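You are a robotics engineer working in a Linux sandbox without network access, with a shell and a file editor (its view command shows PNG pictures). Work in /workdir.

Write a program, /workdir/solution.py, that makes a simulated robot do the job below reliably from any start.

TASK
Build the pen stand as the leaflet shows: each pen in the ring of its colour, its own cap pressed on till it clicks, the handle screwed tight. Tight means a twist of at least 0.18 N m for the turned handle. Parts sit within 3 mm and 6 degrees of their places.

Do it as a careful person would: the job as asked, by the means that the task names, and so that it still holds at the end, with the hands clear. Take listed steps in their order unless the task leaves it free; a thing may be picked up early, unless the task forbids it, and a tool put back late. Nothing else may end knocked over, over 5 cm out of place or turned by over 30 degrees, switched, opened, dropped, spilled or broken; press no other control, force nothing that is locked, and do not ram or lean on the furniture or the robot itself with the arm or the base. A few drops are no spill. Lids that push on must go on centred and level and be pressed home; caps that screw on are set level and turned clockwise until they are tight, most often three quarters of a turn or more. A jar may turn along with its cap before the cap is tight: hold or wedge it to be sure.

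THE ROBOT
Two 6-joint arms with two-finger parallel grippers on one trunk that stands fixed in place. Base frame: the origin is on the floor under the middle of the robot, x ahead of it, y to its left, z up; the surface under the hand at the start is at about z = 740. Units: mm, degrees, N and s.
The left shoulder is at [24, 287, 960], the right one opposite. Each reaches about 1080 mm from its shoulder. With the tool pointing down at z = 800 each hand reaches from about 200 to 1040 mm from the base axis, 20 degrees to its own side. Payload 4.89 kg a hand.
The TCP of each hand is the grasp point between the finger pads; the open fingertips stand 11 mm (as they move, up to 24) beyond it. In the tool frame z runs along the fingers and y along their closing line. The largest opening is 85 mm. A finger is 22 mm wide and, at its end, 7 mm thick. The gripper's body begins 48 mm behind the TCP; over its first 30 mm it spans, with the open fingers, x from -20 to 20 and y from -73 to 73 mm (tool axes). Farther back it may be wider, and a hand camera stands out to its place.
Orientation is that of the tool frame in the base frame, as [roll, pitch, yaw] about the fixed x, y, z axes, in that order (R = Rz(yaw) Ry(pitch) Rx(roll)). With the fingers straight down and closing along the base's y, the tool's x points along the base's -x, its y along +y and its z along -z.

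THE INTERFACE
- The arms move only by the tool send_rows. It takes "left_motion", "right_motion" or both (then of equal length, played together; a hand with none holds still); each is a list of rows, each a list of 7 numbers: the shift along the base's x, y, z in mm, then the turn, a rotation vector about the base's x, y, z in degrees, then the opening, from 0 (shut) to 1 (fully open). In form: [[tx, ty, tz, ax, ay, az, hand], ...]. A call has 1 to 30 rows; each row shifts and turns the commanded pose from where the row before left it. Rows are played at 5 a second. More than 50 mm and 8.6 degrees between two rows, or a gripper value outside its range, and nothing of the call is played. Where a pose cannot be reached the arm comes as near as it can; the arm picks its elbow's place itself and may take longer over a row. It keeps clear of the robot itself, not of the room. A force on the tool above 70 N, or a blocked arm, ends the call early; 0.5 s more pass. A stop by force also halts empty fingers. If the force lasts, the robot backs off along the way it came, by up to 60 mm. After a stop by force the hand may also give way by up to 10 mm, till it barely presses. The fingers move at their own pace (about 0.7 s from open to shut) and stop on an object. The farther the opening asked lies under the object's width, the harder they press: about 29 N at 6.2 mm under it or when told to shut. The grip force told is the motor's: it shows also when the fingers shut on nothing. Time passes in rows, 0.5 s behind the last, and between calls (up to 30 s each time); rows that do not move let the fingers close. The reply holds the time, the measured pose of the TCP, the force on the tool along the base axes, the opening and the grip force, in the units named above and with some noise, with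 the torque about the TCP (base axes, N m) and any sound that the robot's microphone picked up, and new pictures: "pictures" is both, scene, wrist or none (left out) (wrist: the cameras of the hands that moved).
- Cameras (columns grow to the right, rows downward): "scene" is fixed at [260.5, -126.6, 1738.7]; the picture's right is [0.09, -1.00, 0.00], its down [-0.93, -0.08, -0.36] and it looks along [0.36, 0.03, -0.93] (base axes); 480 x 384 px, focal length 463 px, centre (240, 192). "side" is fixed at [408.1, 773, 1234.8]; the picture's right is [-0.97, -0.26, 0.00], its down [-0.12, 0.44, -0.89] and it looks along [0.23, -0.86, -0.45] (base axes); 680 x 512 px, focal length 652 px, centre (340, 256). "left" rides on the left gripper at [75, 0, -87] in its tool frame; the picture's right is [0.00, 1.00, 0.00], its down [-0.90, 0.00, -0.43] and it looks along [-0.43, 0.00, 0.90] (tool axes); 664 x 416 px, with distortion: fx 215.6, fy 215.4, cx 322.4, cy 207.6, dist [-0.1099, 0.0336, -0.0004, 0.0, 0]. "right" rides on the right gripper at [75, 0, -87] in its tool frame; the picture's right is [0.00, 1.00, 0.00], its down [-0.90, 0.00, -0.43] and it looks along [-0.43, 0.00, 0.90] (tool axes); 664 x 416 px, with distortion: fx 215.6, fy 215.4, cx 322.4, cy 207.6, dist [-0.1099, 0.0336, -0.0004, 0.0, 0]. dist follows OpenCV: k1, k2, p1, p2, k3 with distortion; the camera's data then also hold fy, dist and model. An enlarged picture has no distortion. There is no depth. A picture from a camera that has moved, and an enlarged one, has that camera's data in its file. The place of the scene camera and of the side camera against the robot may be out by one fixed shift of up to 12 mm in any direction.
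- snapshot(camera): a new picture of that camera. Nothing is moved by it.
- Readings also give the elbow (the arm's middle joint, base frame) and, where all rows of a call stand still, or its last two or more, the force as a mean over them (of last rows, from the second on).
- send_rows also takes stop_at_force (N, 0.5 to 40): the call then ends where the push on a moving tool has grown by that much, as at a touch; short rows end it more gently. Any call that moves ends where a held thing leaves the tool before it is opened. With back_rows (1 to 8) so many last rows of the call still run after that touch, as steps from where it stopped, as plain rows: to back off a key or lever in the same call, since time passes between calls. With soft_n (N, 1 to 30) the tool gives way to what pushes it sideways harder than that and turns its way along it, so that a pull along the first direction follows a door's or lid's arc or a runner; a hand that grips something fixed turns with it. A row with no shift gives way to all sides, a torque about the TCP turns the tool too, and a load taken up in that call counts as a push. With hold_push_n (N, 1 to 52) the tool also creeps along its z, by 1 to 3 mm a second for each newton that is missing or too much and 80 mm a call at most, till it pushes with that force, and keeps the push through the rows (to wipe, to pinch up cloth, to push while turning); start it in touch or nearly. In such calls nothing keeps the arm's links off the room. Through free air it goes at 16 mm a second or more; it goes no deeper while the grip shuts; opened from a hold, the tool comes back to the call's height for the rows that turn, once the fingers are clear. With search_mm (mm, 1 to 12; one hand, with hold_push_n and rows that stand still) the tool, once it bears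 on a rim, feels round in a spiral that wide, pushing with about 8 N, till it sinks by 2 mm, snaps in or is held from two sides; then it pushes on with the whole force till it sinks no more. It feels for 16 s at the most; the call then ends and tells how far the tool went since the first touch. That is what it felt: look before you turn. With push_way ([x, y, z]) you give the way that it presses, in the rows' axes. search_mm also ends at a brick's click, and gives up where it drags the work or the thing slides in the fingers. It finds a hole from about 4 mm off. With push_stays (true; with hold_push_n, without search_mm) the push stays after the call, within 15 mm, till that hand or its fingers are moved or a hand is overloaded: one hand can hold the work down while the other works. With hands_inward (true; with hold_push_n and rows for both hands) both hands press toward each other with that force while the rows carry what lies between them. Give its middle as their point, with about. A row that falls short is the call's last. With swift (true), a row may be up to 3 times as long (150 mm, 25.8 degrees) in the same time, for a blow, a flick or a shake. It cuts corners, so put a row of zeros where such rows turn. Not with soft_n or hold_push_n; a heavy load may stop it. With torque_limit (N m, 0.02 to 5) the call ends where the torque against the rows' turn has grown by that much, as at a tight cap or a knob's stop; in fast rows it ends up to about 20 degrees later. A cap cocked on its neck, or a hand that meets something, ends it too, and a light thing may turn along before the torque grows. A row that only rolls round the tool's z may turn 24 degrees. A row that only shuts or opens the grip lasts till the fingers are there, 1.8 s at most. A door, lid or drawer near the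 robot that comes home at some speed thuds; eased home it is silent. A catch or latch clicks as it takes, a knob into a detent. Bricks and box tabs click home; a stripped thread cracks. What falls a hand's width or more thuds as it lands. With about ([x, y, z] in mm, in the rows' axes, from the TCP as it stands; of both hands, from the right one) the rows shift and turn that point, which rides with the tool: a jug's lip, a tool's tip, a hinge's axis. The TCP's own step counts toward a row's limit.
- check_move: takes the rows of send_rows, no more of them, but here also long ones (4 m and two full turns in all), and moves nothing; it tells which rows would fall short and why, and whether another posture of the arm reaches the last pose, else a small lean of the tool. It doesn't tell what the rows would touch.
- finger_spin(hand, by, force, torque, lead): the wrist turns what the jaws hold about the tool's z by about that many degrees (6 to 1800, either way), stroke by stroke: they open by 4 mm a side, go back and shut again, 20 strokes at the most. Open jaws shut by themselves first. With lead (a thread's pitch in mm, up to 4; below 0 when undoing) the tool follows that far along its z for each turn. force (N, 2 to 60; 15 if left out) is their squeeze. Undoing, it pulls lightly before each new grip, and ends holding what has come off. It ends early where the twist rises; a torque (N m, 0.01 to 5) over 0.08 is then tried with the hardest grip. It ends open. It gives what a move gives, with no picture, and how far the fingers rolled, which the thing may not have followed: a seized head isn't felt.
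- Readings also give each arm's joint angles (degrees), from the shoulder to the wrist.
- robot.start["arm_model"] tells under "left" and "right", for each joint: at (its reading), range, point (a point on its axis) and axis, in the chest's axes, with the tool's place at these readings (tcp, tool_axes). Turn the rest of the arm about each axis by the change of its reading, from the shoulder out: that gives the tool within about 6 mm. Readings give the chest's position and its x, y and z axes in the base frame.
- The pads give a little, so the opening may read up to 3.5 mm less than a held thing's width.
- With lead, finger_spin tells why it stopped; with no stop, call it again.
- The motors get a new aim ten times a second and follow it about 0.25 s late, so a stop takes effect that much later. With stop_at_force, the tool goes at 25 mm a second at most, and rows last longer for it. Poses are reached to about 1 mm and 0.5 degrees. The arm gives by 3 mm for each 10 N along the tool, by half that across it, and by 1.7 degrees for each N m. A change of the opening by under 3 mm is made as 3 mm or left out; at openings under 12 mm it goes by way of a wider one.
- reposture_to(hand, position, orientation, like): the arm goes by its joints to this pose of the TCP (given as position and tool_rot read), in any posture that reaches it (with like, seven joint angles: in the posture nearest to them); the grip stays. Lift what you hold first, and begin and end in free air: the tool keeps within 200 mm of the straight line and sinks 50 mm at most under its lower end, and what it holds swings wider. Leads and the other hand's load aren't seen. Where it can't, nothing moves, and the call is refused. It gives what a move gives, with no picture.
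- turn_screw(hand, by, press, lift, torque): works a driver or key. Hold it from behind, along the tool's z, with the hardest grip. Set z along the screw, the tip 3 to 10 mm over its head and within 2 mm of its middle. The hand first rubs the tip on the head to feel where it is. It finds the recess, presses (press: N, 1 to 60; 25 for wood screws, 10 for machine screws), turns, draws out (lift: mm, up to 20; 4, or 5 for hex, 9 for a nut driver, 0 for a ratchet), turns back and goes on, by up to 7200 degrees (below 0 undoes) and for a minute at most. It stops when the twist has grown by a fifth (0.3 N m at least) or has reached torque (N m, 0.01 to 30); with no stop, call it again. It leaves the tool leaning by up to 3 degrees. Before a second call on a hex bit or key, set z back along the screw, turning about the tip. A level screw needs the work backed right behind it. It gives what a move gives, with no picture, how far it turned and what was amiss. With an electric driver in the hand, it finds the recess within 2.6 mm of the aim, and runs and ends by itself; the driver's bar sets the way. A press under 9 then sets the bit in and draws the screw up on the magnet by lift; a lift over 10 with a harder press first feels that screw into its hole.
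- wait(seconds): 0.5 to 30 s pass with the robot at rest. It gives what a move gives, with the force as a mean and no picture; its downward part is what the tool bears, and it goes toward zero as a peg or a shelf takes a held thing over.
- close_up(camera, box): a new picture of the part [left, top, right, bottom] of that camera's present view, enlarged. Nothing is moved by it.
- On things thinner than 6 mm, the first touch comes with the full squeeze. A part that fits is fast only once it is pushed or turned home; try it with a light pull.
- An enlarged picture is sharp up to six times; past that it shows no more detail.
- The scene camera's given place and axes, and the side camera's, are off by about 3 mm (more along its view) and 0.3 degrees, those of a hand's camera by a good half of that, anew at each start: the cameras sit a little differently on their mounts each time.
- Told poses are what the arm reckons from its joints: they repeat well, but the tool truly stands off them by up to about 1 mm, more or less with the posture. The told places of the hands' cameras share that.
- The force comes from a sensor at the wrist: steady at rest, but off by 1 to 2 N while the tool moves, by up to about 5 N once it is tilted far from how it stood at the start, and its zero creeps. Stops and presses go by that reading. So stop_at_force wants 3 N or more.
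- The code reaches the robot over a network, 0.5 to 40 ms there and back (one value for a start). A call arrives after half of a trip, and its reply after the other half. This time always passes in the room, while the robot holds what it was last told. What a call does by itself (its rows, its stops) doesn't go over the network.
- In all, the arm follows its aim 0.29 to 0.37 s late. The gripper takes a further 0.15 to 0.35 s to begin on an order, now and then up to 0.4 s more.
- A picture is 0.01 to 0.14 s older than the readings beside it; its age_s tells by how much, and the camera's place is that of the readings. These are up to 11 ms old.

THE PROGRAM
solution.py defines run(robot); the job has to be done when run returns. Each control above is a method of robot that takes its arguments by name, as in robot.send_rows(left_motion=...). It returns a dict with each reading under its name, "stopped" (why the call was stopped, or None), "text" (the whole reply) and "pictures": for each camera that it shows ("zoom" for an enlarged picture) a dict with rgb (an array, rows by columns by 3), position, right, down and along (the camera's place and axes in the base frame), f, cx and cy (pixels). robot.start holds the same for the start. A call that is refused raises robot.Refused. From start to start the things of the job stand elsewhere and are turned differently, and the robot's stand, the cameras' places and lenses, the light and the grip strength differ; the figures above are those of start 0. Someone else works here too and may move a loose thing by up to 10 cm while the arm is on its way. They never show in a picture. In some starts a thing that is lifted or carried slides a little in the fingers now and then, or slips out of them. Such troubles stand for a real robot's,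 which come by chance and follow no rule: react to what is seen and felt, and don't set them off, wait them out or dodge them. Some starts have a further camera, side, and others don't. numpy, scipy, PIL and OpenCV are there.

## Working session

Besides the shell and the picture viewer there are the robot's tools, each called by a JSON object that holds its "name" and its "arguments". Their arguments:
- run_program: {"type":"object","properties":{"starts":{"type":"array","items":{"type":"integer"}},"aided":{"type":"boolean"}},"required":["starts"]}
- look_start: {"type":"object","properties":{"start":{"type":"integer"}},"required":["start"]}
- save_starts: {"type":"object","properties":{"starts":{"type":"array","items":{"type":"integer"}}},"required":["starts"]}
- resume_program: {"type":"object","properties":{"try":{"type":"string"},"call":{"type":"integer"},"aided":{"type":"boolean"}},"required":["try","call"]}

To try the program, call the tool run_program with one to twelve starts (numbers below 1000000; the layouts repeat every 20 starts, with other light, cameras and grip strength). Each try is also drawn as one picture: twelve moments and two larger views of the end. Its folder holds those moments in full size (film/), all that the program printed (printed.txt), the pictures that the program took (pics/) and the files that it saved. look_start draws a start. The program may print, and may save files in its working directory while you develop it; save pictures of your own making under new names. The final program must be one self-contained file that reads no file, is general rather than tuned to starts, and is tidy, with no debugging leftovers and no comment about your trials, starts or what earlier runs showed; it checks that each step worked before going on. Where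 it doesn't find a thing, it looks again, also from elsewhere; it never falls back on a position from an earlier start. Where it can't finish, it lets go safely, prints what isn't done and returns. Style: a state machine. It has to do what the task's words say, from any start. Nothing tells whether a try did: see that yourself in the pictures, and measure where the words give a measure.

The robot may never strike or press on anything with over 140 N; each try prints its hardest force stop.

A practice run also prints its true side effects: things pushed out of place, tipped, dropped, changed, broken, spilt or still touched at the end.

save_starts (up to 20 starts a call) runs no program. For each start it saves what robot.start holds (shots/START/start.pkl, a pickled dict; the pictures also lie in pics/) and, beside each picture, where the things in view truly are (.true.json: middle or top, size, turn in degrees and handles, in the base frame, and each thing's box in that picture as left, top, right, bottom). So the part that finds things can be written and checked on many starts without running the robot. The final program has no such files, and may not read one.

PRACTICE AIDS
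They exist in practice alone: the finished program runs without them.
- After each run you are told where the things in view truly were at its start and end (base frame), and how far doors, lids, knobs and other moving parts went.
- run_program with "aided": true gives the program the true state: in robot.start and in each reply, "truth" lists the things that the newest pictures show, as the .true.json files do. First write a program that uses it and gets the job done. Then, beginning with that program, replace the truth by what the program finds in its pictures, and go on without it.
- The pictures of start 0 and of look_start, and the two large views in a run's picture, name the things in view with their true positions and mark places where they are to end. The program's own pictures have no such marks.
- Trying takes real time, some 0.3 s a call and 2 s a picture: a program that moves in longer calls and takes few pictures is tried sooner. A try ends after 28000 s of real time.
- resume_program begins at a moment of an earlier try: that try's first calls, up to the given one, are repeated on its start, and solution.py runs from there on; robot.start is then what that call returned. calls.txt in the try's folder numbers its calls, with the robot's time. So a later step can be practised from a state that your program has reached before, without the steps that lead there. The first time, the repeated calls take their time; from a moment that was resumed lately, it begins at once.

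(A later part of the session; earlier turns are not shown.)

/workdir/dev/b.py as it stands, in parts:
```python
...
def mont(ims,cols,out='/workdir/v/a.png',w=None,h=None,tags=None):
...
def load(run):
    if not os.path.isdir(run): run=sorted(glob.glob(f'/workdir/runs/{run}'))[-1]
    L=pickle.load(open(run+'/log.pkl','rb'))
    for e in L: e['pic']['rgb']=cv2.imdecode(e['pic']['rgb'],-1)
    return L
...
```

{"name": "run_program", "arguments": {"starts": [21,25,26,27,28,29], "aided": true}}

```text
start 21: the program ran to its end; ended at 1634 s after 857 calls; force stops 0; side effects: none; picture: runs/027_start21/film.png
truly, at the start (base frame, mm): wooden sleeve middle [532.0, -162.0, 751.0], turned 95.0 degrees; clear guide disc middle [749.0, 355.0, 761.0], turned -122.0 degrees; red paint pen middle [595.0, 189.0, 812.0], turned -90.0 degrees; orange paint pen middle [775.0, 165.0, 812.0], turned -90.0 degrees; yellow paint pen middle [595.0, 330.0, 812.0], turned -90.0 degrees; green paint pen middle [720.0, 165.0, 812.0], turned -90.0 degrees; blue paint pen middle [595.0, 236.0, 812.0], turned -90.0 degrees; purple paint pen middle [595.0, 142.0, 812.0], turned -90.0 degrees; pink paint pen middle [595.0, 283.0, 812.0], turned -90.0 degrees; red pen cap middle [751.0, -308.0, 759.0], turned -174.0 degrees; orange pen cap middle [644.0, -99.0, 759.0], turned 35.0 degrees; yellow pen cap middle [717.0, -111.0, 759.0], turned -23.0 degrees; green pen cap middle [526.0, -294.0, 748.0], turned -39.0 degrees; blue pen cap middle [752.0, 57.0, 759.0], turned -49.0 degrees; purple pen cap middle [680.0, -215.0, 759.0], turned -36.0 degrees; pink pen cap middle [716.0, -216.0, 759.0], turned 134.0 degrees
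truly, at the end (base frame, mm): wooden sleeve middle [650.0, 30.0, 795.0], turned 179.0 degrees; clear guide disc middle [649.0, 30.0, 825.0], turned -142.0 degrees; red paint pen middle [600.0, 30.0, 824.0], turned -30.0 degrees; orange paint pen middle [619.0, -9.0, 824.0], turned -120.0 degrees; yellow paint pen middle [661.0, -19.0, 824.0], turned -30.0 degrees; green paint pen middle [694.0, 8.0, 824.0], turned -80.0 degrees; blue paint pen middle [694.0, 52.0, 824.0], turned -91.0 degrees; purple paint pen middle [661.0, 79.0, 824.0], turned -100.0 degrees; pink paint pen middle [619.0, 69.0, 824.0], turned -60.0 degrees; red pen cap middle [600.0, 30.0, 872.0], turned -46.0 degrees; orange pen cap middle [619.0, -9.0, 872.0], turned 179.0 degrees; yellow pen cap middle [661.0, -19.0, 872.0], turned 178.0 degrees; green pen cap middle [694.0, 8.0, 872.0], turned -178.0 degrees; blue pen cap middle [694.0, 52.0, 872.0], turned 1.0 degrees; purple pen cap middle [661.0, 79.0, 872.0], turned -107.0 degrees; pink pen cap middle [619.0, 69.0, 872.0], turned -180.0 degrees
the sleeve is in its place
the disc is in its place
the red pen is in its place
insert: the left arm was stopped: injected drop
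the yellow pen is in its place
the green pen is in its place
pick: the left arm was stopped: injected drop
the blue pen is in its place
the purple pen is in its place
the pink pen is in its place
the orange pen is in its place
hand_over: the right arm was stopped: injected drop
the yellow cap is in its place
hand_over: the right arm was stopped: injected drop
the blue cap is in its place
hand_over: the right arm was stopped: injected drop
hand_over: the right arm was stopped: injected drop
the green cap is in its place
the purple cap is in its place
the pink cap is in its place
the orange cap is in its place
the red cap is in its place
insert: the left arm was stopped: injected drop
the handle is in its place
the pen stand is built

start 25: the program ran to its end; ended at 1342 s after 749 calls; force stops 0; side effects: none; picture: runs/027_start25/film.png
truly, at the start (base frame, mm): wooden sleeve middle [689.0, 253.0, 771.0], turned -37.0 degrees; clear guide disc middle [782.0, 384.0, 761.0], turned -81.0 degrees; red paint pen middle [595.0, 239.0, 812.0], turned -90.0 degrees; orange paint pen middle [775.0, 215.0, 812.0], turned -90.0 degrees; yellow paint pen middle [595.0, 380.0, 812.0], turned -90.0 degrees; green paint pen middle [720.0, 215.0, 812.0], turned -90.0 degrees; blue paint pen middle [595.0, 286.0, 812.0], turned -90.0 degrees; purple paint pen middle [595.0, 192.0, 812.0], turned -90.0 degrees; pink paint pen middle [595.0, 333.0, 812.0], turned -90.0 degrees; red pen cap middle [542.0, 55.0, 755.0], turned 61.0 degrees; orange pen cap middle [757.0, 46.0, 759.0], turned 54.0 degrees; yellow pen cap middle [725.0, -19.0, 759.0], turned 80.0 degrees; green pen cap middle [502.0, -283.0, 748.0], turned 45.0 degrees; blue pen cap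 middle [606.0, -63.0, 759.0], turned -89.0 degrees; purple pen cap middle [732.0, -214.0, 759.0], turned 177.0 degrees; pink pen cap middle [818.0, -181.0, 748.0], turned -178.0 degrees
truly, at the end (base frame, mm): wooden sleeve middle [649.0, 80.0, 795.0], turned 4.0 degrees; clear guide disc middle [649.0, 80.0, 825.0], turned -89.0 degrees; red paint pen middle [599.0, 79.0, 824.0], turned -30.0 degrees; orange paint pen middle [619.0, 40.0, 824.0], turned -119.0 degrees; yellow paint pen middle [662.0, 31.0, 824.0], turned -28.0 degrees; green paint pen middle [696.0, 59.0, 824.0], turned -79.0 degrees; blue paint pen middle [694.0, 103.0, 824.0], turned -89.0 degrees; purple paint pen middle [660.0, 129.0, 824.0], turned -99.0 degrees; pink paint pen middle [618.0, 119.0, 824.0], turned -58.0 degrees; red pen cap middle [599.0, 79.0, 872.0], turned -169.0 degrees; orange pen cap middle [619.0, 40.0, 872.0], turned -179.0 degrees; yellow pen cap middle [662.0, 31.0, 872.0], turned 178.0 degrees; green pen cap middle [696.0, 59.0, 872.0], turned -178.0 degrees; blue pen cap middle [694.0, 103.0, 872.0], turned -178.0 degrees; purple pen cap middle [660.0, 129.0, 872.0], turned -69.0 degrees; pink pen cap middle [618.0, 119.0, 872.0], turned -179.0 degrees
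the sleeve is in its place
insert: the left arm was stopped: injected drop
the disc is in its place
the red pen is in its place
the orange pen is in its place
the yellow pen is in its place
the green pen is in its place
the blue pen is in its place
the purple pen is in its place
insert: the left arm was stopped: injected drop
the pink pen is in its place
the red cap is in its place
the orange cap is in its place
the yellow cap is in its place
the green cap is in its place
the blue cap is in its place
insert: the left arm was stopped: injected drop
the pink cap is in its place
the purple cap is in its place
hand_over: the right arm was stopped: injected drop
the handle is in its place
the pen stand is built

start 26: the program ran to its end; ended at 854 s after 530 calls; force stops 2, the hardest at 110 N; side effects: pen yellow is still touched; pen pink is still touched; picture: runs/027_start26/film.png
truly, at the start (base frame, mm): wooden sleeve middle [475.0, -288.0, 771.0], turned -175.0 degrees; clear guide disc middle [707.0, 244.0, 761.0], turned -150.0 degrees; red paint pen middle [495.0, 89.0, 812.0], turned -90.0 degrees; orange paint pen middle [675.0, 65.0, 812.0], turned -90.0 degrees; yellow paint pen middle [495.0, 230.0, 812.0], turned -90.0 degrees; green paint pen middle [620.0, 65.0, 812.0], turned -90.0 degrees; blue paint pen middle [495.0, 136.0, 812.0], turned -90.0 degrees; purple paint pen middle [495.0, 42.0, 812.0], turned -90.0 degrees; pink paint pen middle [495.0, 183.0, 812.0], turned -90.0 degrees; red pen cap middle [656.0, -161.0, 759.0], turned 134.0 degrees; orange pen cap middle [613.0, -169.0, 759.0], turned -73.0 degrees; yellow pen cap middle [600.0, -337.0, 759.0], turned -36.0 degrees; green pen cap middle [434.0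, -438.0, 748.0], turned -46.0 degrees; blue pen cap middle [664.0, -205.0, 759.0], turned 87.0 degrees; purple pen cap middle [680.0, -315.0, 759.0], turned 46.0 degrees; pink pen cap middle [540.0, -249.0, 759.0], turned 19.0 degrees
truly, at the end (base frame, mm): wooden sleeve middle [434.0, -79.0, 791.0], turned -179.0 degrees; clear guide disc middle [430.0, -79.0, 822.0], turned -130.0 degrees; red paint pen middle [385.0, -84.0, 823.0], turned 90.0 degrees; orange paint pen middle [409.0, -125.0, 818.0], turned -93.0 degrees; yellow paint pen middle [381.0, -41.0, 866.0], turned -13.0 degrees; green paint pen middle [669.0, -7.0, 759.0], turned 32.0 degrees; blue paint pen middle [469.0, -49.0, 825.0], turned -30.0 degrees; purple paint pen middle [431.0, -30.0, 820.0], turned -112.0 degrees; pink paint pen middle [392.0, -50.0, 816.0], turned -38.0 degrees; red pen cap middle [656.0, -161.0, 759.0], turned 134.0 degrees; orange pen cap middle [419.0, -180.0, 748.0], turned -74.0 degrees; yellow pen cap middle [600.0, -337.0, 759.0], turned -36.0 degrees; green pen cap middle [434.0, -438.0, 748.0], turned -46.0 degrees; blue pen cap middle [664.0, -205.0, 759.0], turned 87.0 degrees; purple pen cap middle [680.0, -314.0, 759.0], turned 46.0 degrees; pink pen cap middle [420.0, -241.0, 748.0], turned 19.0 degrees
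the sleeve is in its place
insert: the left arm was stopped: injected drop
the disc is in its place
insert: the left arm was stopped: injected drop
the orange pen is in its place
insert: the left arm was stopped: injected drop
insert: the left arm was stopped: injected drop
the blue pen is in its place
the purple pen is in its place
the pink pen is in its place
insert: the red pen is blocked 35 mm above its seat
insert: the red pen is blocked 35 mm above its seat
insert: the yellow pen finds no seat
insert: the yellow pen finds no seat
set_aside: the left arm was stopped: stopped in row 2 (left hand): the force on the tool passed its limit at 110 N (the readings are from after the stop); the commanded pose is now the measured one
insert: the yellow pen finds no seat
insert: the hand has no room at the place of the yellow pen
not done: red pen, yellow pen, green pen, red cap, orange cap, yellow cap, green cap, blue cap, purple cap, pink cap, handle

start 27: the program ran to its end; ended at 1636 s after 891 calls; force stops 0; side effects: pen pink on the floor; picture: runs/027_start27/film.png
truly, at the start (base frame, mm): wooden sleeve middle [712.0, 129.0, 771.0], turned -25.0 degrees; clear guide disc middle [654.0, 333.0, 761.0], turned 98.0 degrees; red paint pen middle [545.0, 239.0, 812.0], turned -90.0 degrees; orange paint pen middle [725.0, 215.0, 812.0], turned -90.0 degrees; yellow paint pen middle [545.0, 380.0, 812.0], turned -90.0 degrees; green paint pen middle [670.0, 215.0, 812.0], turned -90.0 degrees; blue paint pen middle [545.0, 286.0, 812.0], turned -90.0 degrees; purple paint pen middle [545.0, 192.0, 812.0], turned -90.0 degrees; pink paint pen middle [545.0, 333.0, 812.0], turned -90.0 degrees; red pen cap middle [648.0, -26.0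, 759.0], turned 134.0 degrees; orange pen cap middle [694.0, -35.0, 759.0], turned 104.0 degrees; yellow pen cap middle [712.0, -91.0, 759.0], turned 81.0 degrees; green pen cap middle [507.0, -225.0, 759.0], turned 29.0 degrees; blue pen cap middle [724.0, -204.0, 759.0], turned -23.0 degrees; purple pen cap middle [669.0, -255.0, 759.0], turned 113.0 degrees; pink pen cap middle [590.0, 196.0, 759.0], turned 71.0 degrees
truly, at the end (base frame, mm): wooden sleeve middle [600.0, 80.0, 795.0], turned -26.0 degrees; clear guide disc middle [600.0, 80.0, 825.0], turned 117.0 degrees; red paint pen middle [550.0, 79.0, 824.0], turned -30.0 degrees; orange paint pen middle [569.0, 40.0, 824.0], turned -127.0 degrees; yellow paint pen middle [612.0, 31.0, 824.0], turned -29.0 degrees; green paint pen middle [645.0, 59.0, 824.0], turned 72.0 degrees; blue paint pen middle [645.0, 102.0, 824.0], turned -32.0 degrees; purple paint pen middle [611.0, 129.0, 824.0], turned 46.0 degrees; pink paint pen middle [1.0, 299.0, 8.0], turned 132.0 degrees; red pen cap middle [670.0, -170.0, 759.0], turned 134.0 degrees; orange pen cap middle [694.0, -35.0, 759.0], turned 104.0 degrees; yellow pen cap middle [712.0, -91.0, 759.0], turned 81.0 degrees; green pen cap middle [507.0, -225.0, 759.0], turned 29.0 degrees; blue pen cap middle [724.0, -204.0, 759.0], turned -23.0 degrees; purple pen cap middle [669.0, -255.0, 759.0], turned 113.0 degrees; pink pen cap middle [630.0, 271.0, 759.0], turned 99.0 degrees
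the sleeve is in its place
the disc is in its place
the red pen is in its place
the orange pen is in its place
the yellow pen is in its place
insert: the left arm was stopped: injected drop
the blue pen is in its place
insert: the left arm was stopped: injected drop
insert: the left arm was stopped: injected drop
pick: the fingers met something on their way to the green pen
inspect: the pink pen is not where it was seen
plan: the fingers have no room at the green pen
the green pen is in its place
inspect: the pink pen is not where it was seen
pick: the fingers met something on their way to the purple pen
plan: the fingers have no room at the purple pen
inspect: the pink pen is not where it was seen
the purple pen is in its place
choose: the pink pen is nowhere to be seen
choose: the pink pen is nowhere to be seen
not done: pink pen, red cap, orange cap, yellow cap, green cap, blue cap, purple cap, pink cap, handle

start 28: the program ran to its end; ended at 919 s after 569 calls; force stops 0; side effects: none; picture: runs/027_start28/film.png
truly, at the start (base frame, mm): wooden sleeve middle [694.0, -331.0, 771.0], turned 84.0 degrees; clear guide disc middle [673.0, 288.0, 761.0], turned 106.0 degrees; red paint pen middle [545.0, 139.0, 812.0], turned -90.0 degrees; orange paint pen middle [725.0, 115.0, 812.0], turned -90.0 degrees; yellow paint pen middle [545.0, 280.0, 812.0], turned -90.0 degrees; green paint pen middle [670.0, 115.0, 812.0], turned -90.0 degrees; blue paint pen middle [545.0, 186.0, 812.0], turned -90.0 degrees; purple paint pen middle [545.0, 92.0, 812.0], turned -90.0 degrees; pink paint pen middle [545.0, 233.0, 812.0], turned -90.0 degrees; red pen cap middle [671.0, -189.0, 759.0], turned -102.0 degrees; orange pen cap middle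 [714.0, -168.0, 759.0], turned 64.0 degrees; yellow pen cap middle [672.0, -273.0, 759.0], turned 7.0 degrees; green pen cap middle [486.0, -383.0, 748.0], turned -113.0 degrees; blue pen cap middle [578.0, -248.0, 759.0], turned 164.0 degrees; purple pen cap middle [580.0, -143.0, 759.0], turned -83.0 degrees; pink pen cap middle [703.0, 53.0, 759.0], turned 45.0 degrees
truly, at the end (base frame, mm): wooden sleeve middle [600.0, -20.0, 795.0], turned 84.0 degrees; clear guide disc middle [600.0, -20.0, 825.0], turned 115.0 degrees; red paint pen middle [550.0, -20.0, 824.0], turned -30.0 degrees; orange paint pen middle [568.0, -59.0, 824.0], turned -120.0 degrees; yellow paint pen middle [611.0, -69.0, 824.0], turned -43.0 degrees; green paint pen middle [643.0, -45.0, 835.0], turned -62.0 degrees; blue paint pen middle [646.0, 2.0, 824.0], turned -44.0 degrees; purple paint pen middle [611.0, 29.0, 824.0], turned -100.0 degrees; pink paint pen middle [569.0, 20.0, 824.0], turned -61.0 degrees; red pen cap middle [671.0, -189.0, 759.0], turned -102.0 degrees; orange pen cap middle [714.0, -168.0, 759.0], turned 64.0 degrees; yellow pen cap middle [672.0, -273.0, 759.0], turned 7.0 degrees; green pen cap middle [486.0, -383.0, 748.0], turned -113.0 degrees; blue pen cap middle [578.0, -248.0, 759.0], turned 164.0 degrees; purple pen cap middle [580.0, -143.0, 759.0], turned -83.0 degrees; pink pen cap middle [703.0, 53.0, 759.0], turned 45.0 degrees
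the sleeve is in its place
the disc is in its place
the red pen is in its place
the orange pen is in its place
insert: the left arm was stopped: injected drop
insert: the left arm was stopped: injected drop
the blue pen is in its place
the purple pen is in its place
the pink pen is in its place
inspect: the green pen is not where it was seen
the yellow pen is in its place
inspect: the green pen is not where it was seen
inspect: the green pen is not where it was seen
inspect: the green pen is not where it was seen
inspect: the green pen is not where it was seen
not done: green pen, red cap, orange cap, yellow cap, green cap, blue cap, purple cap, pink cap, handle

start 29: the program ran to its end; ended at 1574 s after 885 calls; force stops 0; side effects: none; picture: runs/027_start29/film.png
truly, at the start (base frame, mm): wooden sleeve middle [700.0, -90.0, 771.0], turned -174.0 degrees; clear guide disc middle [675.0, 361.0, 761.0], turned 142.0 degrees; red paint pen middle [545.0, 189.0, 812.0], turned -90.0 degrees; orange paint pen middle [725.0, 165.0, 812.0], turned -90.0 degrees; yellow paint pen middle [545.0, 330.0, 812.0], turned -90.0 degrees; green paint pen middle [670.0, 165.0, 812.0], turned -90.0 degrees; blue paint pen middle [545.0, 236.0, 812.0], turned -90.0 degrees; purple paint pen middle [545.0, 142.0, 812.0], turned -90.0 degrees; pink paint pen middle [545.0, 283.0, 812.0], turned -90.0 degrees; red pen cap middle [648.0, -291.0, 759.0], turned -32.0 degrees; orange pen cap middle [703.0, 40.0, 759.0], turned 99.0 degrees; yellow pen cap middle [567.0, -191.0, 759.0], turned 10.0 degrees; green pen cap middle [513.0, -243.0, 759.0], turned -109.0 degrees; blue pen cap middle [661.0, -160.0, 759.0], turned -149.0 degrees; purple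 pen cap middle [583.0, -295.0, 759.0], turned -96.0 degrees; pink pen cap middle [555.0, -82.0, 759.0], turned 25.0 degrees
truly, at the end (base frame, mm): wooden sleeve middle [600.0, 31.0, 795.0], turned -166.0 degrees; clear guide disc middle [600.0, 30.0, 825.0], turned -143.0 degrees; red paint pen middle [551.0, 31.0, 824.0], turned -32.0 degrees; orange paint pen middle [568.0, -9.0, 824.0], turned -122.0 degrees; yellow paint pen middle [611.0, -19.0, 824.0], turned -171.0 degrees; green paint pen middle [645.0, 8.0, 824.0], turned -91.0 degrees; blue paint pen middle [646.0, 51.0, 824.0], turned -91.0 degrees; purple paint pen middle [613.0, 78.0, 824.0], turned -101.0 degrees; pink paint pen middle [570.0, 70.0, 824.0], turned -62.0 degrees; red pen cap middle [551.0, 31.0, 872.0], turned 178.0 degrees; orange pen cap middle [568.0, -9.0, 872.0], turned 69.0 degrees; yellow pen cap middle [611.0, -19.0, 872.0], turned 177.0 degrees; green pen cap middle [645.0, 8.0, 872.0], turned 0.0 degrees; blue pen cap middle [646.0, 51.0, 872.0], turned 179.0 degrees; purple pen cap middle [613.0, 78.0, 872.0], turned -179.0 degrees; pink pen cap middle [570.0, 70.0, 872.0], turned 178.0 degrees
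insert: the right arm was stopped: injected drop
the sleeve is in its place
insert: the left arm was stopped: injected drop
the disc is in its place
the red pen is in its place
the orange pen is in its place
insert: the left arm was stopped: injected drop
the green pen is in its place
the blue pen is in its place
the purple pen is in its place
the pink pen is in its place
the yellow pen is in its place
insert: the left arm was stopped: injected drop
hand_over: the left arm was stopped: injected drop
the yellow cap is in its place
insert: the left arm was stopped: injected drop
the blue cap is in its place
the purple cap is in its place
the pink cap is in its place
the red cap is in its place
the orange cap is in its place
the green cap is in its place
hand_over: the right arm was stopped: injected drop
the handle is in its place
the pen stand is built
```

```bash
cd /workdir; python dev/odd.py '027_start26' | cut -c1-220
```

```text
== 027_start26
insert disc #115 | DROP disc [0.3,-0.1,128.9]
   .. | TROUBLE the left arm was stopped: injected drop
insert red pen #194 | DROP red pen [-49.9,0.3,173.1]
   .. | TROUBLE the left arm was stopped: injected drop
insert yellow pen #254 | DROP yellow pen [-56.0,300.3,172.6]
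   .. | TROUBLE the left arm was stopped: injected drop
survey #260 | update missing | red pen:err [15.8,-31.2,-0.0] 179deg
insert green pen #292 | DROP green pen [58.4,67.1,121.2]
   .. | TROUBLE the left arm was stopped: injected drop
survey #299 | update missing | red pen:err [15.9,-31.2,0.0] 179deg
inspect red pen #391 | study True 2 err [12.6,-24.5,-0.1] 180deg
hand_over red pen #400 | load True q0.75 d [-5.8,0.0,-0.7] 0deg before err [0.0,-19.8,19.5] 169deg after err [0.1,-23.4,24.1] 169deg
insert red pen #410 | load True q0.96 d [-0.5,0.2,-1.3] 0deg before err [-0.4,0.3,33.2] 180deg after err [0.1,0.5,34.5] 180deg
   .. | feel 35.2 35.1 35.2 35.2 35.0 35.1 35.1
   .. | TROUBLE the red pen is blocked 35 mm above its seat
insert red pen #437 | load True q0.95 d [0.1,0.1,0.0] 0deg before err [-0.1,0.3,34.4] 180deg after err [-0.3,0.4,34.4] 180deg
   .. | feel 54.5 35.0 35.1 34.9 35.0 35.2 35.1 35.1 35.3
   .. | TROUBLE the red pen is blocked 35 mm above its seat
insert yellow pen #487 | TROUBLE the yellow pen finds no seat
insert yellow pen #497 | TROUBLE the yellow pen finds no seat
set_aside yellow pen #507 | TROUBLE the left arm was stopped: stopped in row 2 (left hand): the force on the tool passed its limit at 110 N (the readings are from after the stop); the commanded pose
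insert yellow pen #511 | load True q0.38 d [-3.7,-0.1,-0.7] 7deg before err [-3.5,0.3,-18.9] 7deg after err [0.2,0.2,-18.3] 1deg
   .. | load True q0.74 d [-1.0,0.3,-18.6] 2deg before err [-1.8,0.5,-18.1] 2deg after err [1.6,0.4,0.2] 5deg
   .. | TROUBLE the yellow pen finds no seat
insert yellow pen #527 | TROUBLE the hand has no room at the place of the yellow pen
set_aside yellow pen #528 | TROUBLE the left arm was stopped: stopped in row 6 (left hand): the force on the tool passed its limit at 77 N (the readings are from after the stop); the commanded pose 
```

View /workdir/runs/027_start26/film.png

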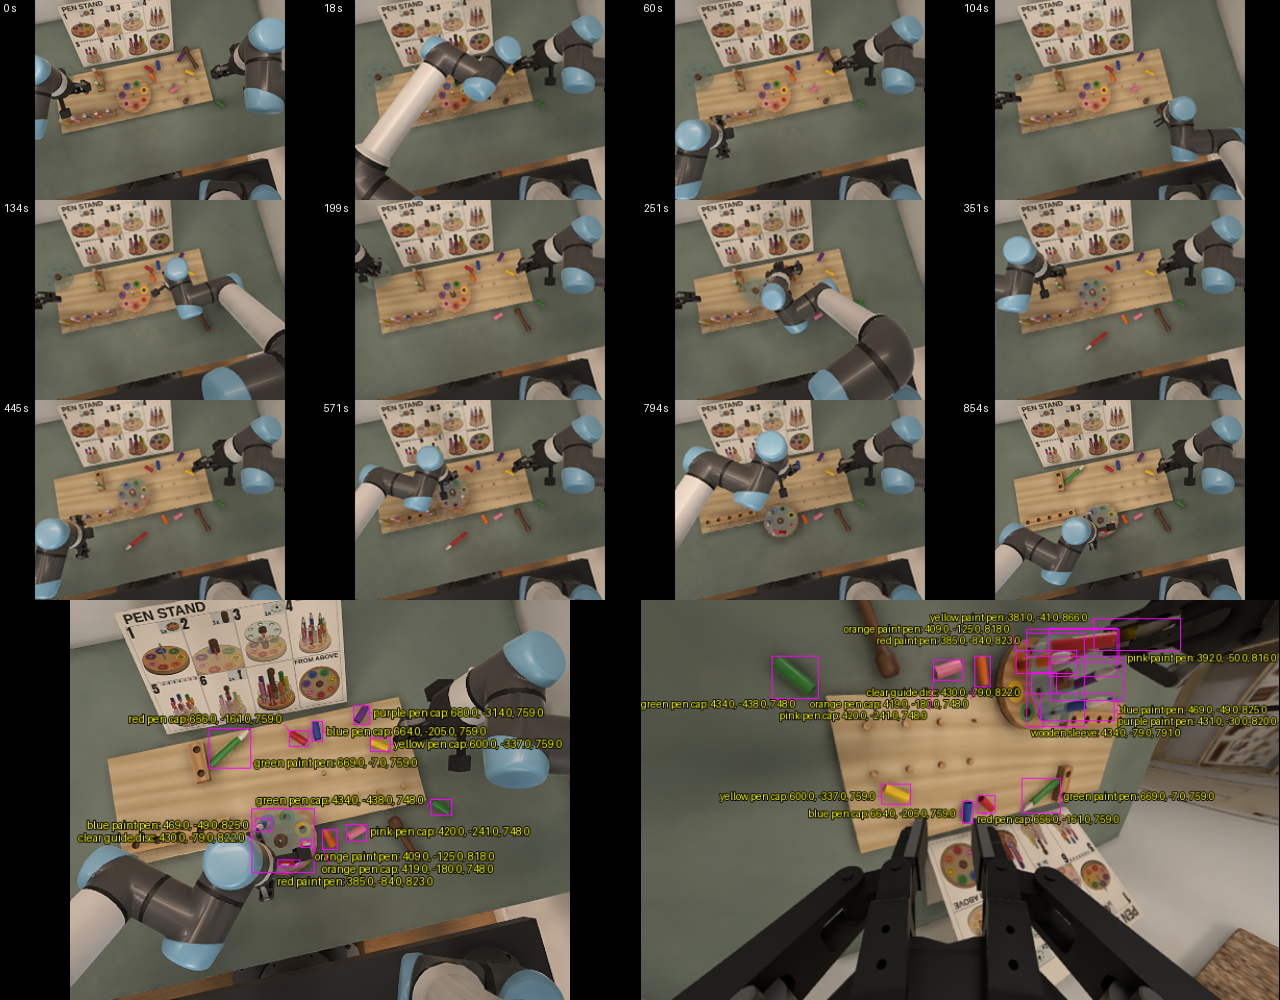

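```bash
cd /workdir; awk '/inspect red pen #391/,0' runs/027_start26/dev.txt | grep -v "feel True" | cut -c1-150 | head -70; cd dev; python - <<'E'
from b import *
L=load('027_start26')
E=[e for e in L if 391<=e['n']<=440 and e['cam']!='scene'][:9]
mont([e['pic']['rgb'] for e in E],3,w=440,tags=[e['n'] for e in E])
E
```

```text
inspect red pen #391 t648 r462
  study True 2 err [12.6,-24.5,-0.1] 180deg 
pick red pen #395 t655 r466
  shift [-0.2,0.3,-0.0] cost 0.2 open 28.0 tilt 0
hand_over red pen #400 t664 r471
  load True q0.75 d [-5.8,0.0,-0.7] 0deg before err [0.0,-19.8,19.5] 169deg after err [0.1,-23.4,24.1] 169deg 
insert red pen #410 t682 r484
  base not tracked
  load True q0.96 d [-0.5,0.2,-1.3] 0deg before err [-0.4,0.3,33.2] 180deg after err [0.1,0.5,34.5] 180deg 
  TROUBLE the red pen is blocked 35 mm above its seat
recover red pen #436 t715 r519
insert red pen #437 t716 r521
  load True q0.95 d [0.1,0.1,0.0] 0deg before err [-0.1,0.3,34.4] 180deg after err [-0.3,0.4,34.4] 180deg 
  TROUBLE the red pen is blocked 35 mm above its seat
recover red pen #468 t758 r561
set_aside red pen #469 t758 r562
inspect yellow pen #475 t767 r572
  study True 2 err [-0.2,-0.3,0.7] 0deg 
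pick yellow pen #481 t776 r579
  shift [-0.1,0.1,0.0] cost 0.0 open 28.0 tilt 0
insert yellow pen #487 t789 r585
  base not tracked
  load True q0.64 d [-0.3,-0.0,-1.1] 0deg before err [-0.9,-0.3,0.3] 0deg after err [-0.6,-0.3,1.4] 1deg 
  TROUBLE the yellow pen finds no seat
recover yellow pen #496 t804 r598
insert yellow pen #497 t805 r599
  base not tracked
  load True q0.66 d [-0.1,-0.0,0.1] 0deg before err [-0.0,-0.2,1.8] 1deg after err [0.1,-0.2,1.8] 2deg 
  TROUBLE the yellow pen finds no seat
recover yellow pen #506 t818 r611
set_aside yellow pen #507 t819 r613
  STOP send_rows stopped in row 2 (left hand): the force on the tool passed its limit at 110 N (the readings are from after the stop); the commanded p
  TROUBLE the left arm was stopped: stopped in row 2 (left hand): the force on the tool passed its limit at 110 N (the readings are from after the sto
recover yellow pen #510 t826 r620
insert yellow pen #511 t827 r622
  base not tracked
  load True q0.38 d [-3.7,-0.1,-0.7] 7deg before err [-3.5,0.3,-18.9] 7deg after err [0.2,0.2,-18.3] 1deg 
  base not tracked
  load True q0.74 d [-1.0,0.3,-18.6] 2deg before err [-1.8,0.5,-18.1] 2deg after err [1.6,0.4,0.2] 5deg 
  TROUBLE the yellow pen finds no seat
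recover yellow pen #526 t845 r641
insert yellow pen #527 t846 r643
  TROUBLE the hand has no room at the place of the yellow pen
give_up yellow pen #527 t846 r643
set_aside yellow pen #528 t847 r645
  STOP send_rows stopped in row 6 (left hand): the force on the tool passed its limit at 77 N (the readings are from after the stop); the commanded po
  TROUBLE the left arm was stopped: stopped in row 6 (left hand): the force on the tool passed its limit at 77 N (the readings are from after the stop
```

View /workdir/v/a.png

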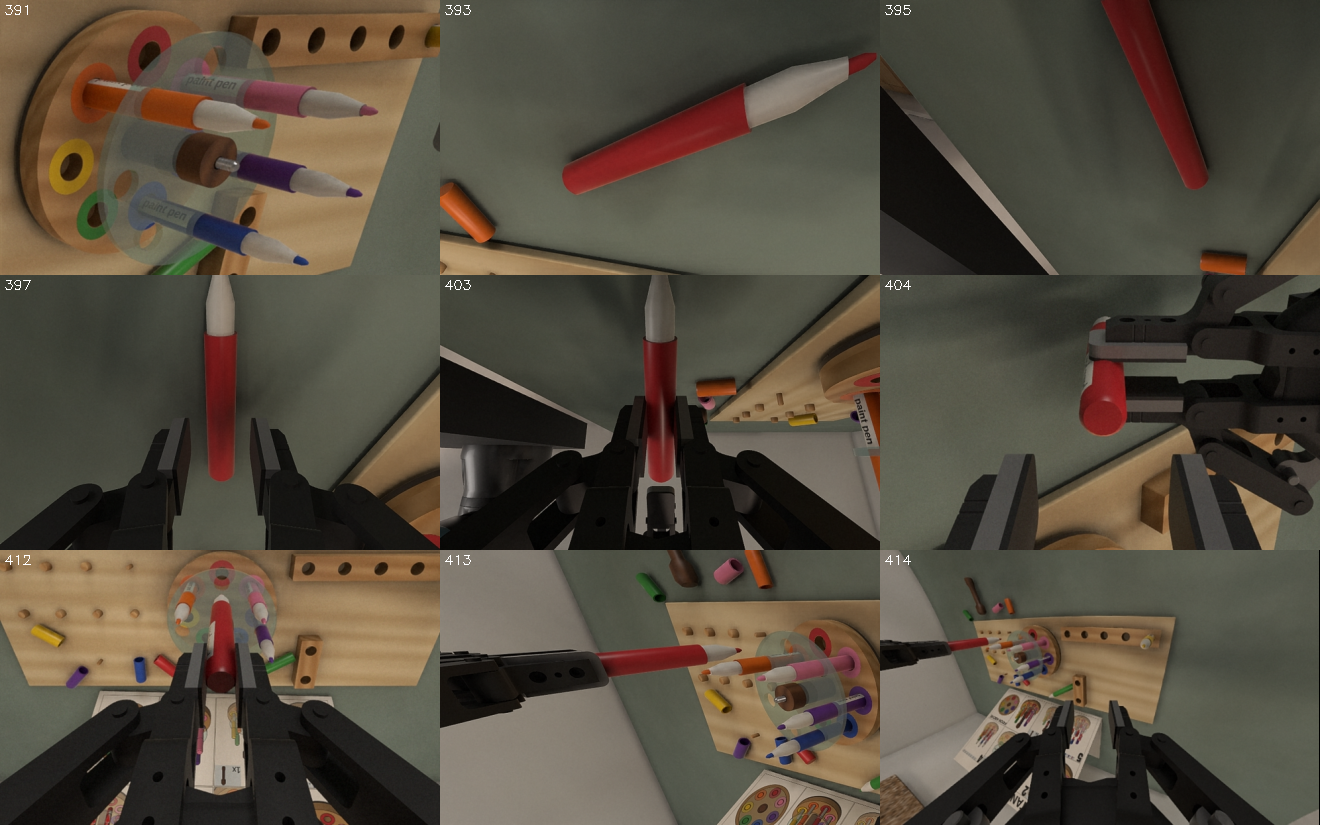

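```bash
cd /workdir; cat src/25_colour.py; sed -n 1,116p src/20_camera.py | grep -n "def \|class "
```

```text
# ------------------------------------------------------------------ colours

# The rings in white light; a camera's white balance is learnt from them.
RING_RGB = {"red": (165, 59, 56), "orange": (187, 90, 43), "yellow": (197, 154, 40),
            "green": (75, 133, 62), "blue": (66, 85, 149), "purple": (104, 66, 122),
            "pink": (195, 113, 128)}
COLOURS = list(RING_RGB)

# Ranges of hue, saturation and brightness, as balanced_tones measures them.
TONES = {"red": ((18, 37), (0.30, 2), (8, 999)),
         "orange": ((38, 59), (0.33, 2), (18, 999)),
         "yellow": ((63, 92), (0.26, 2), (18, 999)),
         "green": ((120, 178), (0.12, 2), (8, 999)),
         "blue": ((234, 278), (0.14, 2), (8, 999)),
         "purple": ((292, 348), (0.11, 2), (8, 999)),
         "pink": ((-12, 27), (0.11, 0.31), (30, 999)),
         "brown": ((22, 53.5), (0.09, 0.38), (10, 142)),
         "wood": ((45, 75), (0.08, 0.3), (50, 999))}


def tint_of(rgb):
    rgb = np.asarray(rgb, np.float32) + 2
    return rgb / rgb.sum(-1, keepdims=True)


def balanced_tones(rgb, gains):
    """Hue, saturation and brightness after white balance."""
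    rgb = np.asarray(rgb, np.float32) / np.float32(gains)
    red, green, blue = np.moveaxis(tint_of(rgb), -1, 0)
    u, w = red - green, (red + green) / 2 - blue
    return np.degrees(np.arctan2(w, u)), np.hypot(u, w), rgb.mean(-1)


def likeness(tones, colour):
    """From 0 to 1: how surely these tones have the colour."""
    hue, saturation, brightness = tones
    hues, saturations, brightnesses = TONES[colour]
    if colour == "brown":
        # The darker it is, the less red a brown need be to stand out from the pale woods.
        hue = hue + np.maximum(brightness - 80, -36) / 12
    margins = [(hues[1] - hues[0]) / 2 - np.abs(wrap(hue - np.float32(np.mean(hues)))),
               np.minimum(saturation - saturations[0], saturations[1] - saturation) * 80,
               np.minimum(brightness - brightnesses[0], brightnesses[1] - brightness) / 5]
    return np.clip(np.min(margins, axis=0) / 5 + 0.5, 0, 1).astype(np.float32)


def name_rings(rgb):
    """The colour of each ring, and the camera's gains, from the rings' values in a picture."""
    known = np.log(list(RING_RGB.values()))
    gains = np.exp(np.mean(np.log(rgb + 1.0) - known, axis=0))
    misfit = np.linalg.norm(tint_of(rgb / gains)[:, None] - tint_of(np.exp(known)), axis=-1)
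    return [COLOURS[i] for i in linear_sum_assignment(misfit)[1]], gains
5:class View:
8:    def __init__(self, picture, eye):
24:    def correct(self):
29:    def project(self, points):
41:    def rays(self, pixels):
48:    def on_level(self, pixels, z):
52:    def scale(self, points):
61:    def mask(self, colour):
69:    def hull(self, points):
76:    def fill(self, image, points, value):
82:    def leave_out_hand(self, place, axes, width):
87:    def without(self, outlines):
94:    def shows(self, pixels):
100:def sample(image, pixels):
110:class Eye:
113:    def __init__(self):
```

```bash
cd /workdir; python dev/odd.py '027_start27' '027_start28' | cut -c1-220;  python dev/odd.py '027_start21' '027_start25' '027_start29' | grep -v "TROUBLE.*injected" | cut -c1-200
```

```text
== 027_start27
insert green pen #193 | DROP green pen [48.7,0.2,170.0]
   .. | TROUBLE the left arm was stopped: injected drop
insert purple pen #255 | DROP purple pen [11.1,49.3,185.9]
   .. | TROUBLE the left arm was stopped: injected drop
survey #262 | update missing | purple pen:err [-0.6,-33.3,0.7] 180deg
insert pink pen #294 | HEARD  thud
   .. | DROP pink pen [-31.4,39.0,186.6]
   .. | HEARD  thud
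   .. | TROUBLE the left arm was stopped: injected drop
recover pink pen #297 | HEARD  thud
survey #301 | update missing pink pen | green pen:err [-22.3,-39.5,38.9] 84deg
   .. | update missing | green pen:err [-19.2,-34.6,33.7] 84deg pink pen:err [597.8,-125.7,804.1] 90deg
inspect green pen #343 | study True 2 err [3.1,-3.1,0.9] 157deg
pick green pen #347 | shift None cost 13.9 open 21.0 tilt 8
inspect green pen #350 | study True 2 err [2.6,-2.1,-0.1] 160deg
pick green pen #356 | shift None cost 14.6 open 19.0 tilt 7
   .. | feel 8.1
   .. | TROUBLE the fingers met something on their way to the green pen
survey #363 | update missing pink pen | green pen:err [-20.0,-40.6,37.6] 86deg purple pen:err [-0.6,-33.2,0.5] 180deg
   .. | update missing | green pen:err [-5.4,-27.8,21.4] 90deg pink pen:err [594.7,-118.1,804.1] 90deg
inspect pink pen #405 | study False 2 err [594.7,-118.1,804.1] 90deg
   .. | study False 3 err [594.7,-118.1,804.1] 90deg
   .. | study False 4 err [594.7,-118.1,804.1] 90deg
   .. | TROUBLE the pink pen is not where it was seen
survey #417 | update missing pink pen | purple pen:err [-0.5,-33.0,1.2] 180deg
   .. | update missing | green pen:err [-19.2,-35.6,34.4] 84deg pink pen:err [610.0,-137.8,804.1] 90deg
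pick pink cap SHIFT #463 | shift [0.4,-0.3,0.0] cost 7.6 open 52.4 tilt 15
inspect green pen #474 | study True 2 err [7.7,6.4,-11.8] 162deg
   .. | TROUBLE the fingers have no room at the green pen
survey #482 | update missing pink pen |
   .. | update missing | pink pen:err [574.7,-94.0,804.1] 90deg
inspect pink pen #589 | study False 2 err [574.7,-94.0,804.1] 90deg
   .. | study False 3 err [574.7,-94.0,804.1] 90deg
   .. | study False 4 err [574.7,-94.0,804.1] 90deg
   .. | TROUBLE the pink pen is not where it was seen
survey #600 | update missing pink pen |
   .. | update missing pink pen | purple pen:err [-0.6,-32.9,-1.7] 179deg
inspect purple pen #642 | study True 2 err [-0.4,-29.0,0.1] 180deg
pick purple pen #647 | shift [-0.0,-2.4,-0.0] cost 9.3 open 19.0 tilt 0
   .. | feel 4.4
   .. | TROUBLE the fingers met something on their way to the purple pen
survey #654 | update missing pink pen |
   .. | update missing pink pen |
inspect purple pen #696 | TROUBLE the fingers have no room at the purple pen
survey #704 | update missing pink pen | purple pen:err [-0.8,-33.3,0.3] 180deg
   .. | update missing | pink pen:err [609.8,-137.8,804.1] 90deg
inspect pink pen #746 | study False 2 err [609.8,-137.8,804.1] 90deg
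   .. | study False 3 err [609.8,-137.8,804.1] 90deg
   .. | study False 4 err [609.8,-137.8,804.1] 90deg
   .. | TROUBLE the pink pen is not where it was seen
survey #757 | update missing pink pen | purple pen:err [-0.6,-33.2,0.6] 180deg
   .. | update missing pink pen |
pick purple pen SHIFT #804 | shift [-0.2,0.2,-0.0] cost 6.8 open 21.0 tilt 0
verify purple pen #843 | TROUBLE the pink pen is nowhere to be seen
survey #849 | update missing pink pen |
   .. | update missing pink pen |
   .. | TROUBLE the pink pen is nowhere to be seen
== 027_start28
insert red pen #112 | load True q0.81 d [-0.9,0.5,-1.9] 0deg before err [-1.3,-0.3,1.3] 0deg after err [-0.4,0.2,3.2] 0deg
insert yellow pen #161 | DROP yellow pen [-33.3,183.0,177.4]
   .. | TROUBLE the left arm was stopped: injected drop
survey #168 | update missing pink pen | yellow pen:err [34.2,-7.7,0.8] 179deg
   .. | update missing | yellow pen:err [34.2,-7.7,0.7] 179deg
insert green pen #220 | load True q0.77 d [0.1,0.2,-2.4] 1deg before err [-0.6,-0.8,0.6] 0deg after err [-0.6,-0.6,3.0] 1deg
   .. | DROP green pen [44.8,-21.6,149.4]
   .. | TROUBLE the left arm was stopped: injected drop
survey #233 | update missing | yellow pen:err [34.3,-7.6,1.2] 179deg green pen:err [10.6,-52.9,-14.9] 88deg
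insert blue pen #265 | feel 55.8 55.5 55.6 55.9 56.2 55.9 1.9
inspect green pen #344 | study False 2 err [8.6,-54.9,-15.9] 91deg
   .. | study False 3 err [8.6,-54.9,-15.9] 91deg
   .. | study False 4 err [8.6,-54.9,-15.9] 91deg
   .. | TROUBLE the green pen is not where it was seen
survey #356 | update missing | green pen:err [2.1,4.4,-10.6] 9deg
inspect yellow pen #378 | study True 2 err [-3.9,1.3,3.4] 0deg
pick yellow pen #382 | shift [2.8,-0.4,-0.0] cost 0.0 open 28.0 tilt 0
verify yellow pen #409 | in_place False yellow pen err [0.1,2.0,0.4] 0deg
inspect green pen #416 | study False 2 err [2.1,4.4,-10.6] 9deg
   .. | study False 3 err [2.1,4.4,-10.6] 9deg
   .. | study False 4 err [2.1,4.4,-10.6] 9deg
   .. | TROUBLE the green pen is not where it was seen
survey #428 | update missing | green pen:err [2.3,4.2,-10.6] 9deg
inspect green pen #450 | study False 2 err [2.3,4.2,-10.6] 9deg
   .. | study False 3 err [2.3,4.2,-10.6] 9deg
   .. | study False 4 err [2.3,4.2,-10.6] 9deg
   .. | TROUBLE the green pen is not where it was seen
survey #462 | update missing green pen |
   .. | update missing | green pen:err [12.1,-26.5,-22.6] 9deg
inspect green pen #504 | study False 2 err [12.1,-26.5,-22.6] 9deg
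   .. | study False 3 err [12.1,-26.5,-22.6] 9deg
   .. | study False 4 err [12.1,-26.5,-22.6] 9deg
   .. | TROUBLE the green pen is not where it was seen
survey #515 | update missing green pen |
   .. | update missing | green pen:err [2.2,4.5,-10.6] 9deg
inspect green pen #557 | study False 2 err [2.2,4.5,-10.6] 9deg
   .. | study False 3 err [2.2,4.5,-10.6] 9deg
   .. | study False 4 err [2.2,4.5,-10.6] 9deg
   .. | TROUBLE the green pen is not where it was seen
== 027_start21
verify disc #135 | mark -0.2 clar 3.0
insert orange pen #171 | DROP orange pen [123.8,135.2,119.5]
pick blue pen #279 | DROP blue pen [-56.0,206.8,58.1]
insert blue pen #287 | load True q0.93 d [2.3,0.3,20.9] 4deg before err [2.6,-0.5,21.8] 4deg after err [0.2,-0.3,0.9] 7deg
hand_over red cap #379 | DROP red cap [-102.6,-100.2,21.8]
pick green cap #447 | shift [-0.4,-0.4,0.0] cost 5.6 open 22.2 tilt 0
hand_over green cap #452 | DROP green cap [-190.9,-0.7,22.1]
hand_over purple cap #526 | DROP purple cap [-136.6,-206.9,12.6]
hand_over pink cap #564 | DROP pink cap [-143.3,-40.8,24.3]
insert handle #826 | DROP handle [0.3,0.1,133.5]
insert handle #836 | load True q0.94 d [0.5,0.0,14.8] 1deg before  after
   .. | feel 4.2
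== 027_start25
insert disc #100 | DROP disc [-0.3,-0.1,124.8]
insert disc #139 | load True q0.95 d [1.9,-0.1,-0.9] 24deg before err [3.7,0.7,0.6] 26deg mark 3.6 after err [1.8,0.4,1.5] 50deg mark 3.6
turn_disc disc #150 | mark -5.6 clar 5.5
insert pink pen #314 | DROP pink pen [-40.0,110.0,148.5]
inspect red cap #366 | study False 2 err [0.6,0.5,0.9] 4deg  hollow [-9.0,-9.0]
pick green cap #484 | shift None cost 0.1 open 29.2 tilt 0
insert purple cap #575 | HEARD  thud
   .. | DROP purple cap [-189.8,0.4,155.1]
hand_over handle #681 | DROP handle [-121.4,-128.4,21.9]
insert handle #728 | feel 4.9
== 027_start29
insert sleeve #61 | HEARD  thud
   .. | DROP sleeve [50.5,-60.1,106.9]
insert disc #138 | HEARD  thud
   .. | DROP disc [37.1,165.3,123.8]
insert yellow pen #250 | HEARD  thud
   .. | DROP yellow pen [-28.3,154.8,178.8]
insert pink pen #360 | load True q0.53 d [-0.4,-0.0,0.5] 2deg before err [-0.6,-0.3,0.7] 0deg after err [-0.3,-0.3,0.2] 2deg
   .. | feel 11.9 12.0 11.9 0.4
insert red cap #438 | DROP red cap [-189.7,-0.9,151.1]
hand_over orange cap #477 | HEARD  thud
   .. | DROP orange cap [37.0,14.8,132.9]
insert green cap #561 | DROP green cap [-190.2,0.8,80.2]
pick blue cap #593 | shift [0.1,0.6,-0.0] cost 8.1 open 22.2 tilt 0
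hand_over handle #815 | HEARD  thud
   .. | DROP handle [-82.6,-89.0,127.3]
insert handle #864 | feel 4.6
```

```bash
cd /workdir/dev; python - <<'E'
from b import *
L=load('027_start27'); M=load('027_start28')
E=[e for e in L if 343<e['n']<=349 or 642<e['n']<=650][:6]+[e for e in M if 344<e['n']<=349 or 416<e['n']<=426][:6]
mont([e['pic']['rgb'] for e in E],3,w=440,tags=[e['n'] for e in E])
E
```

```text
(no output)
```

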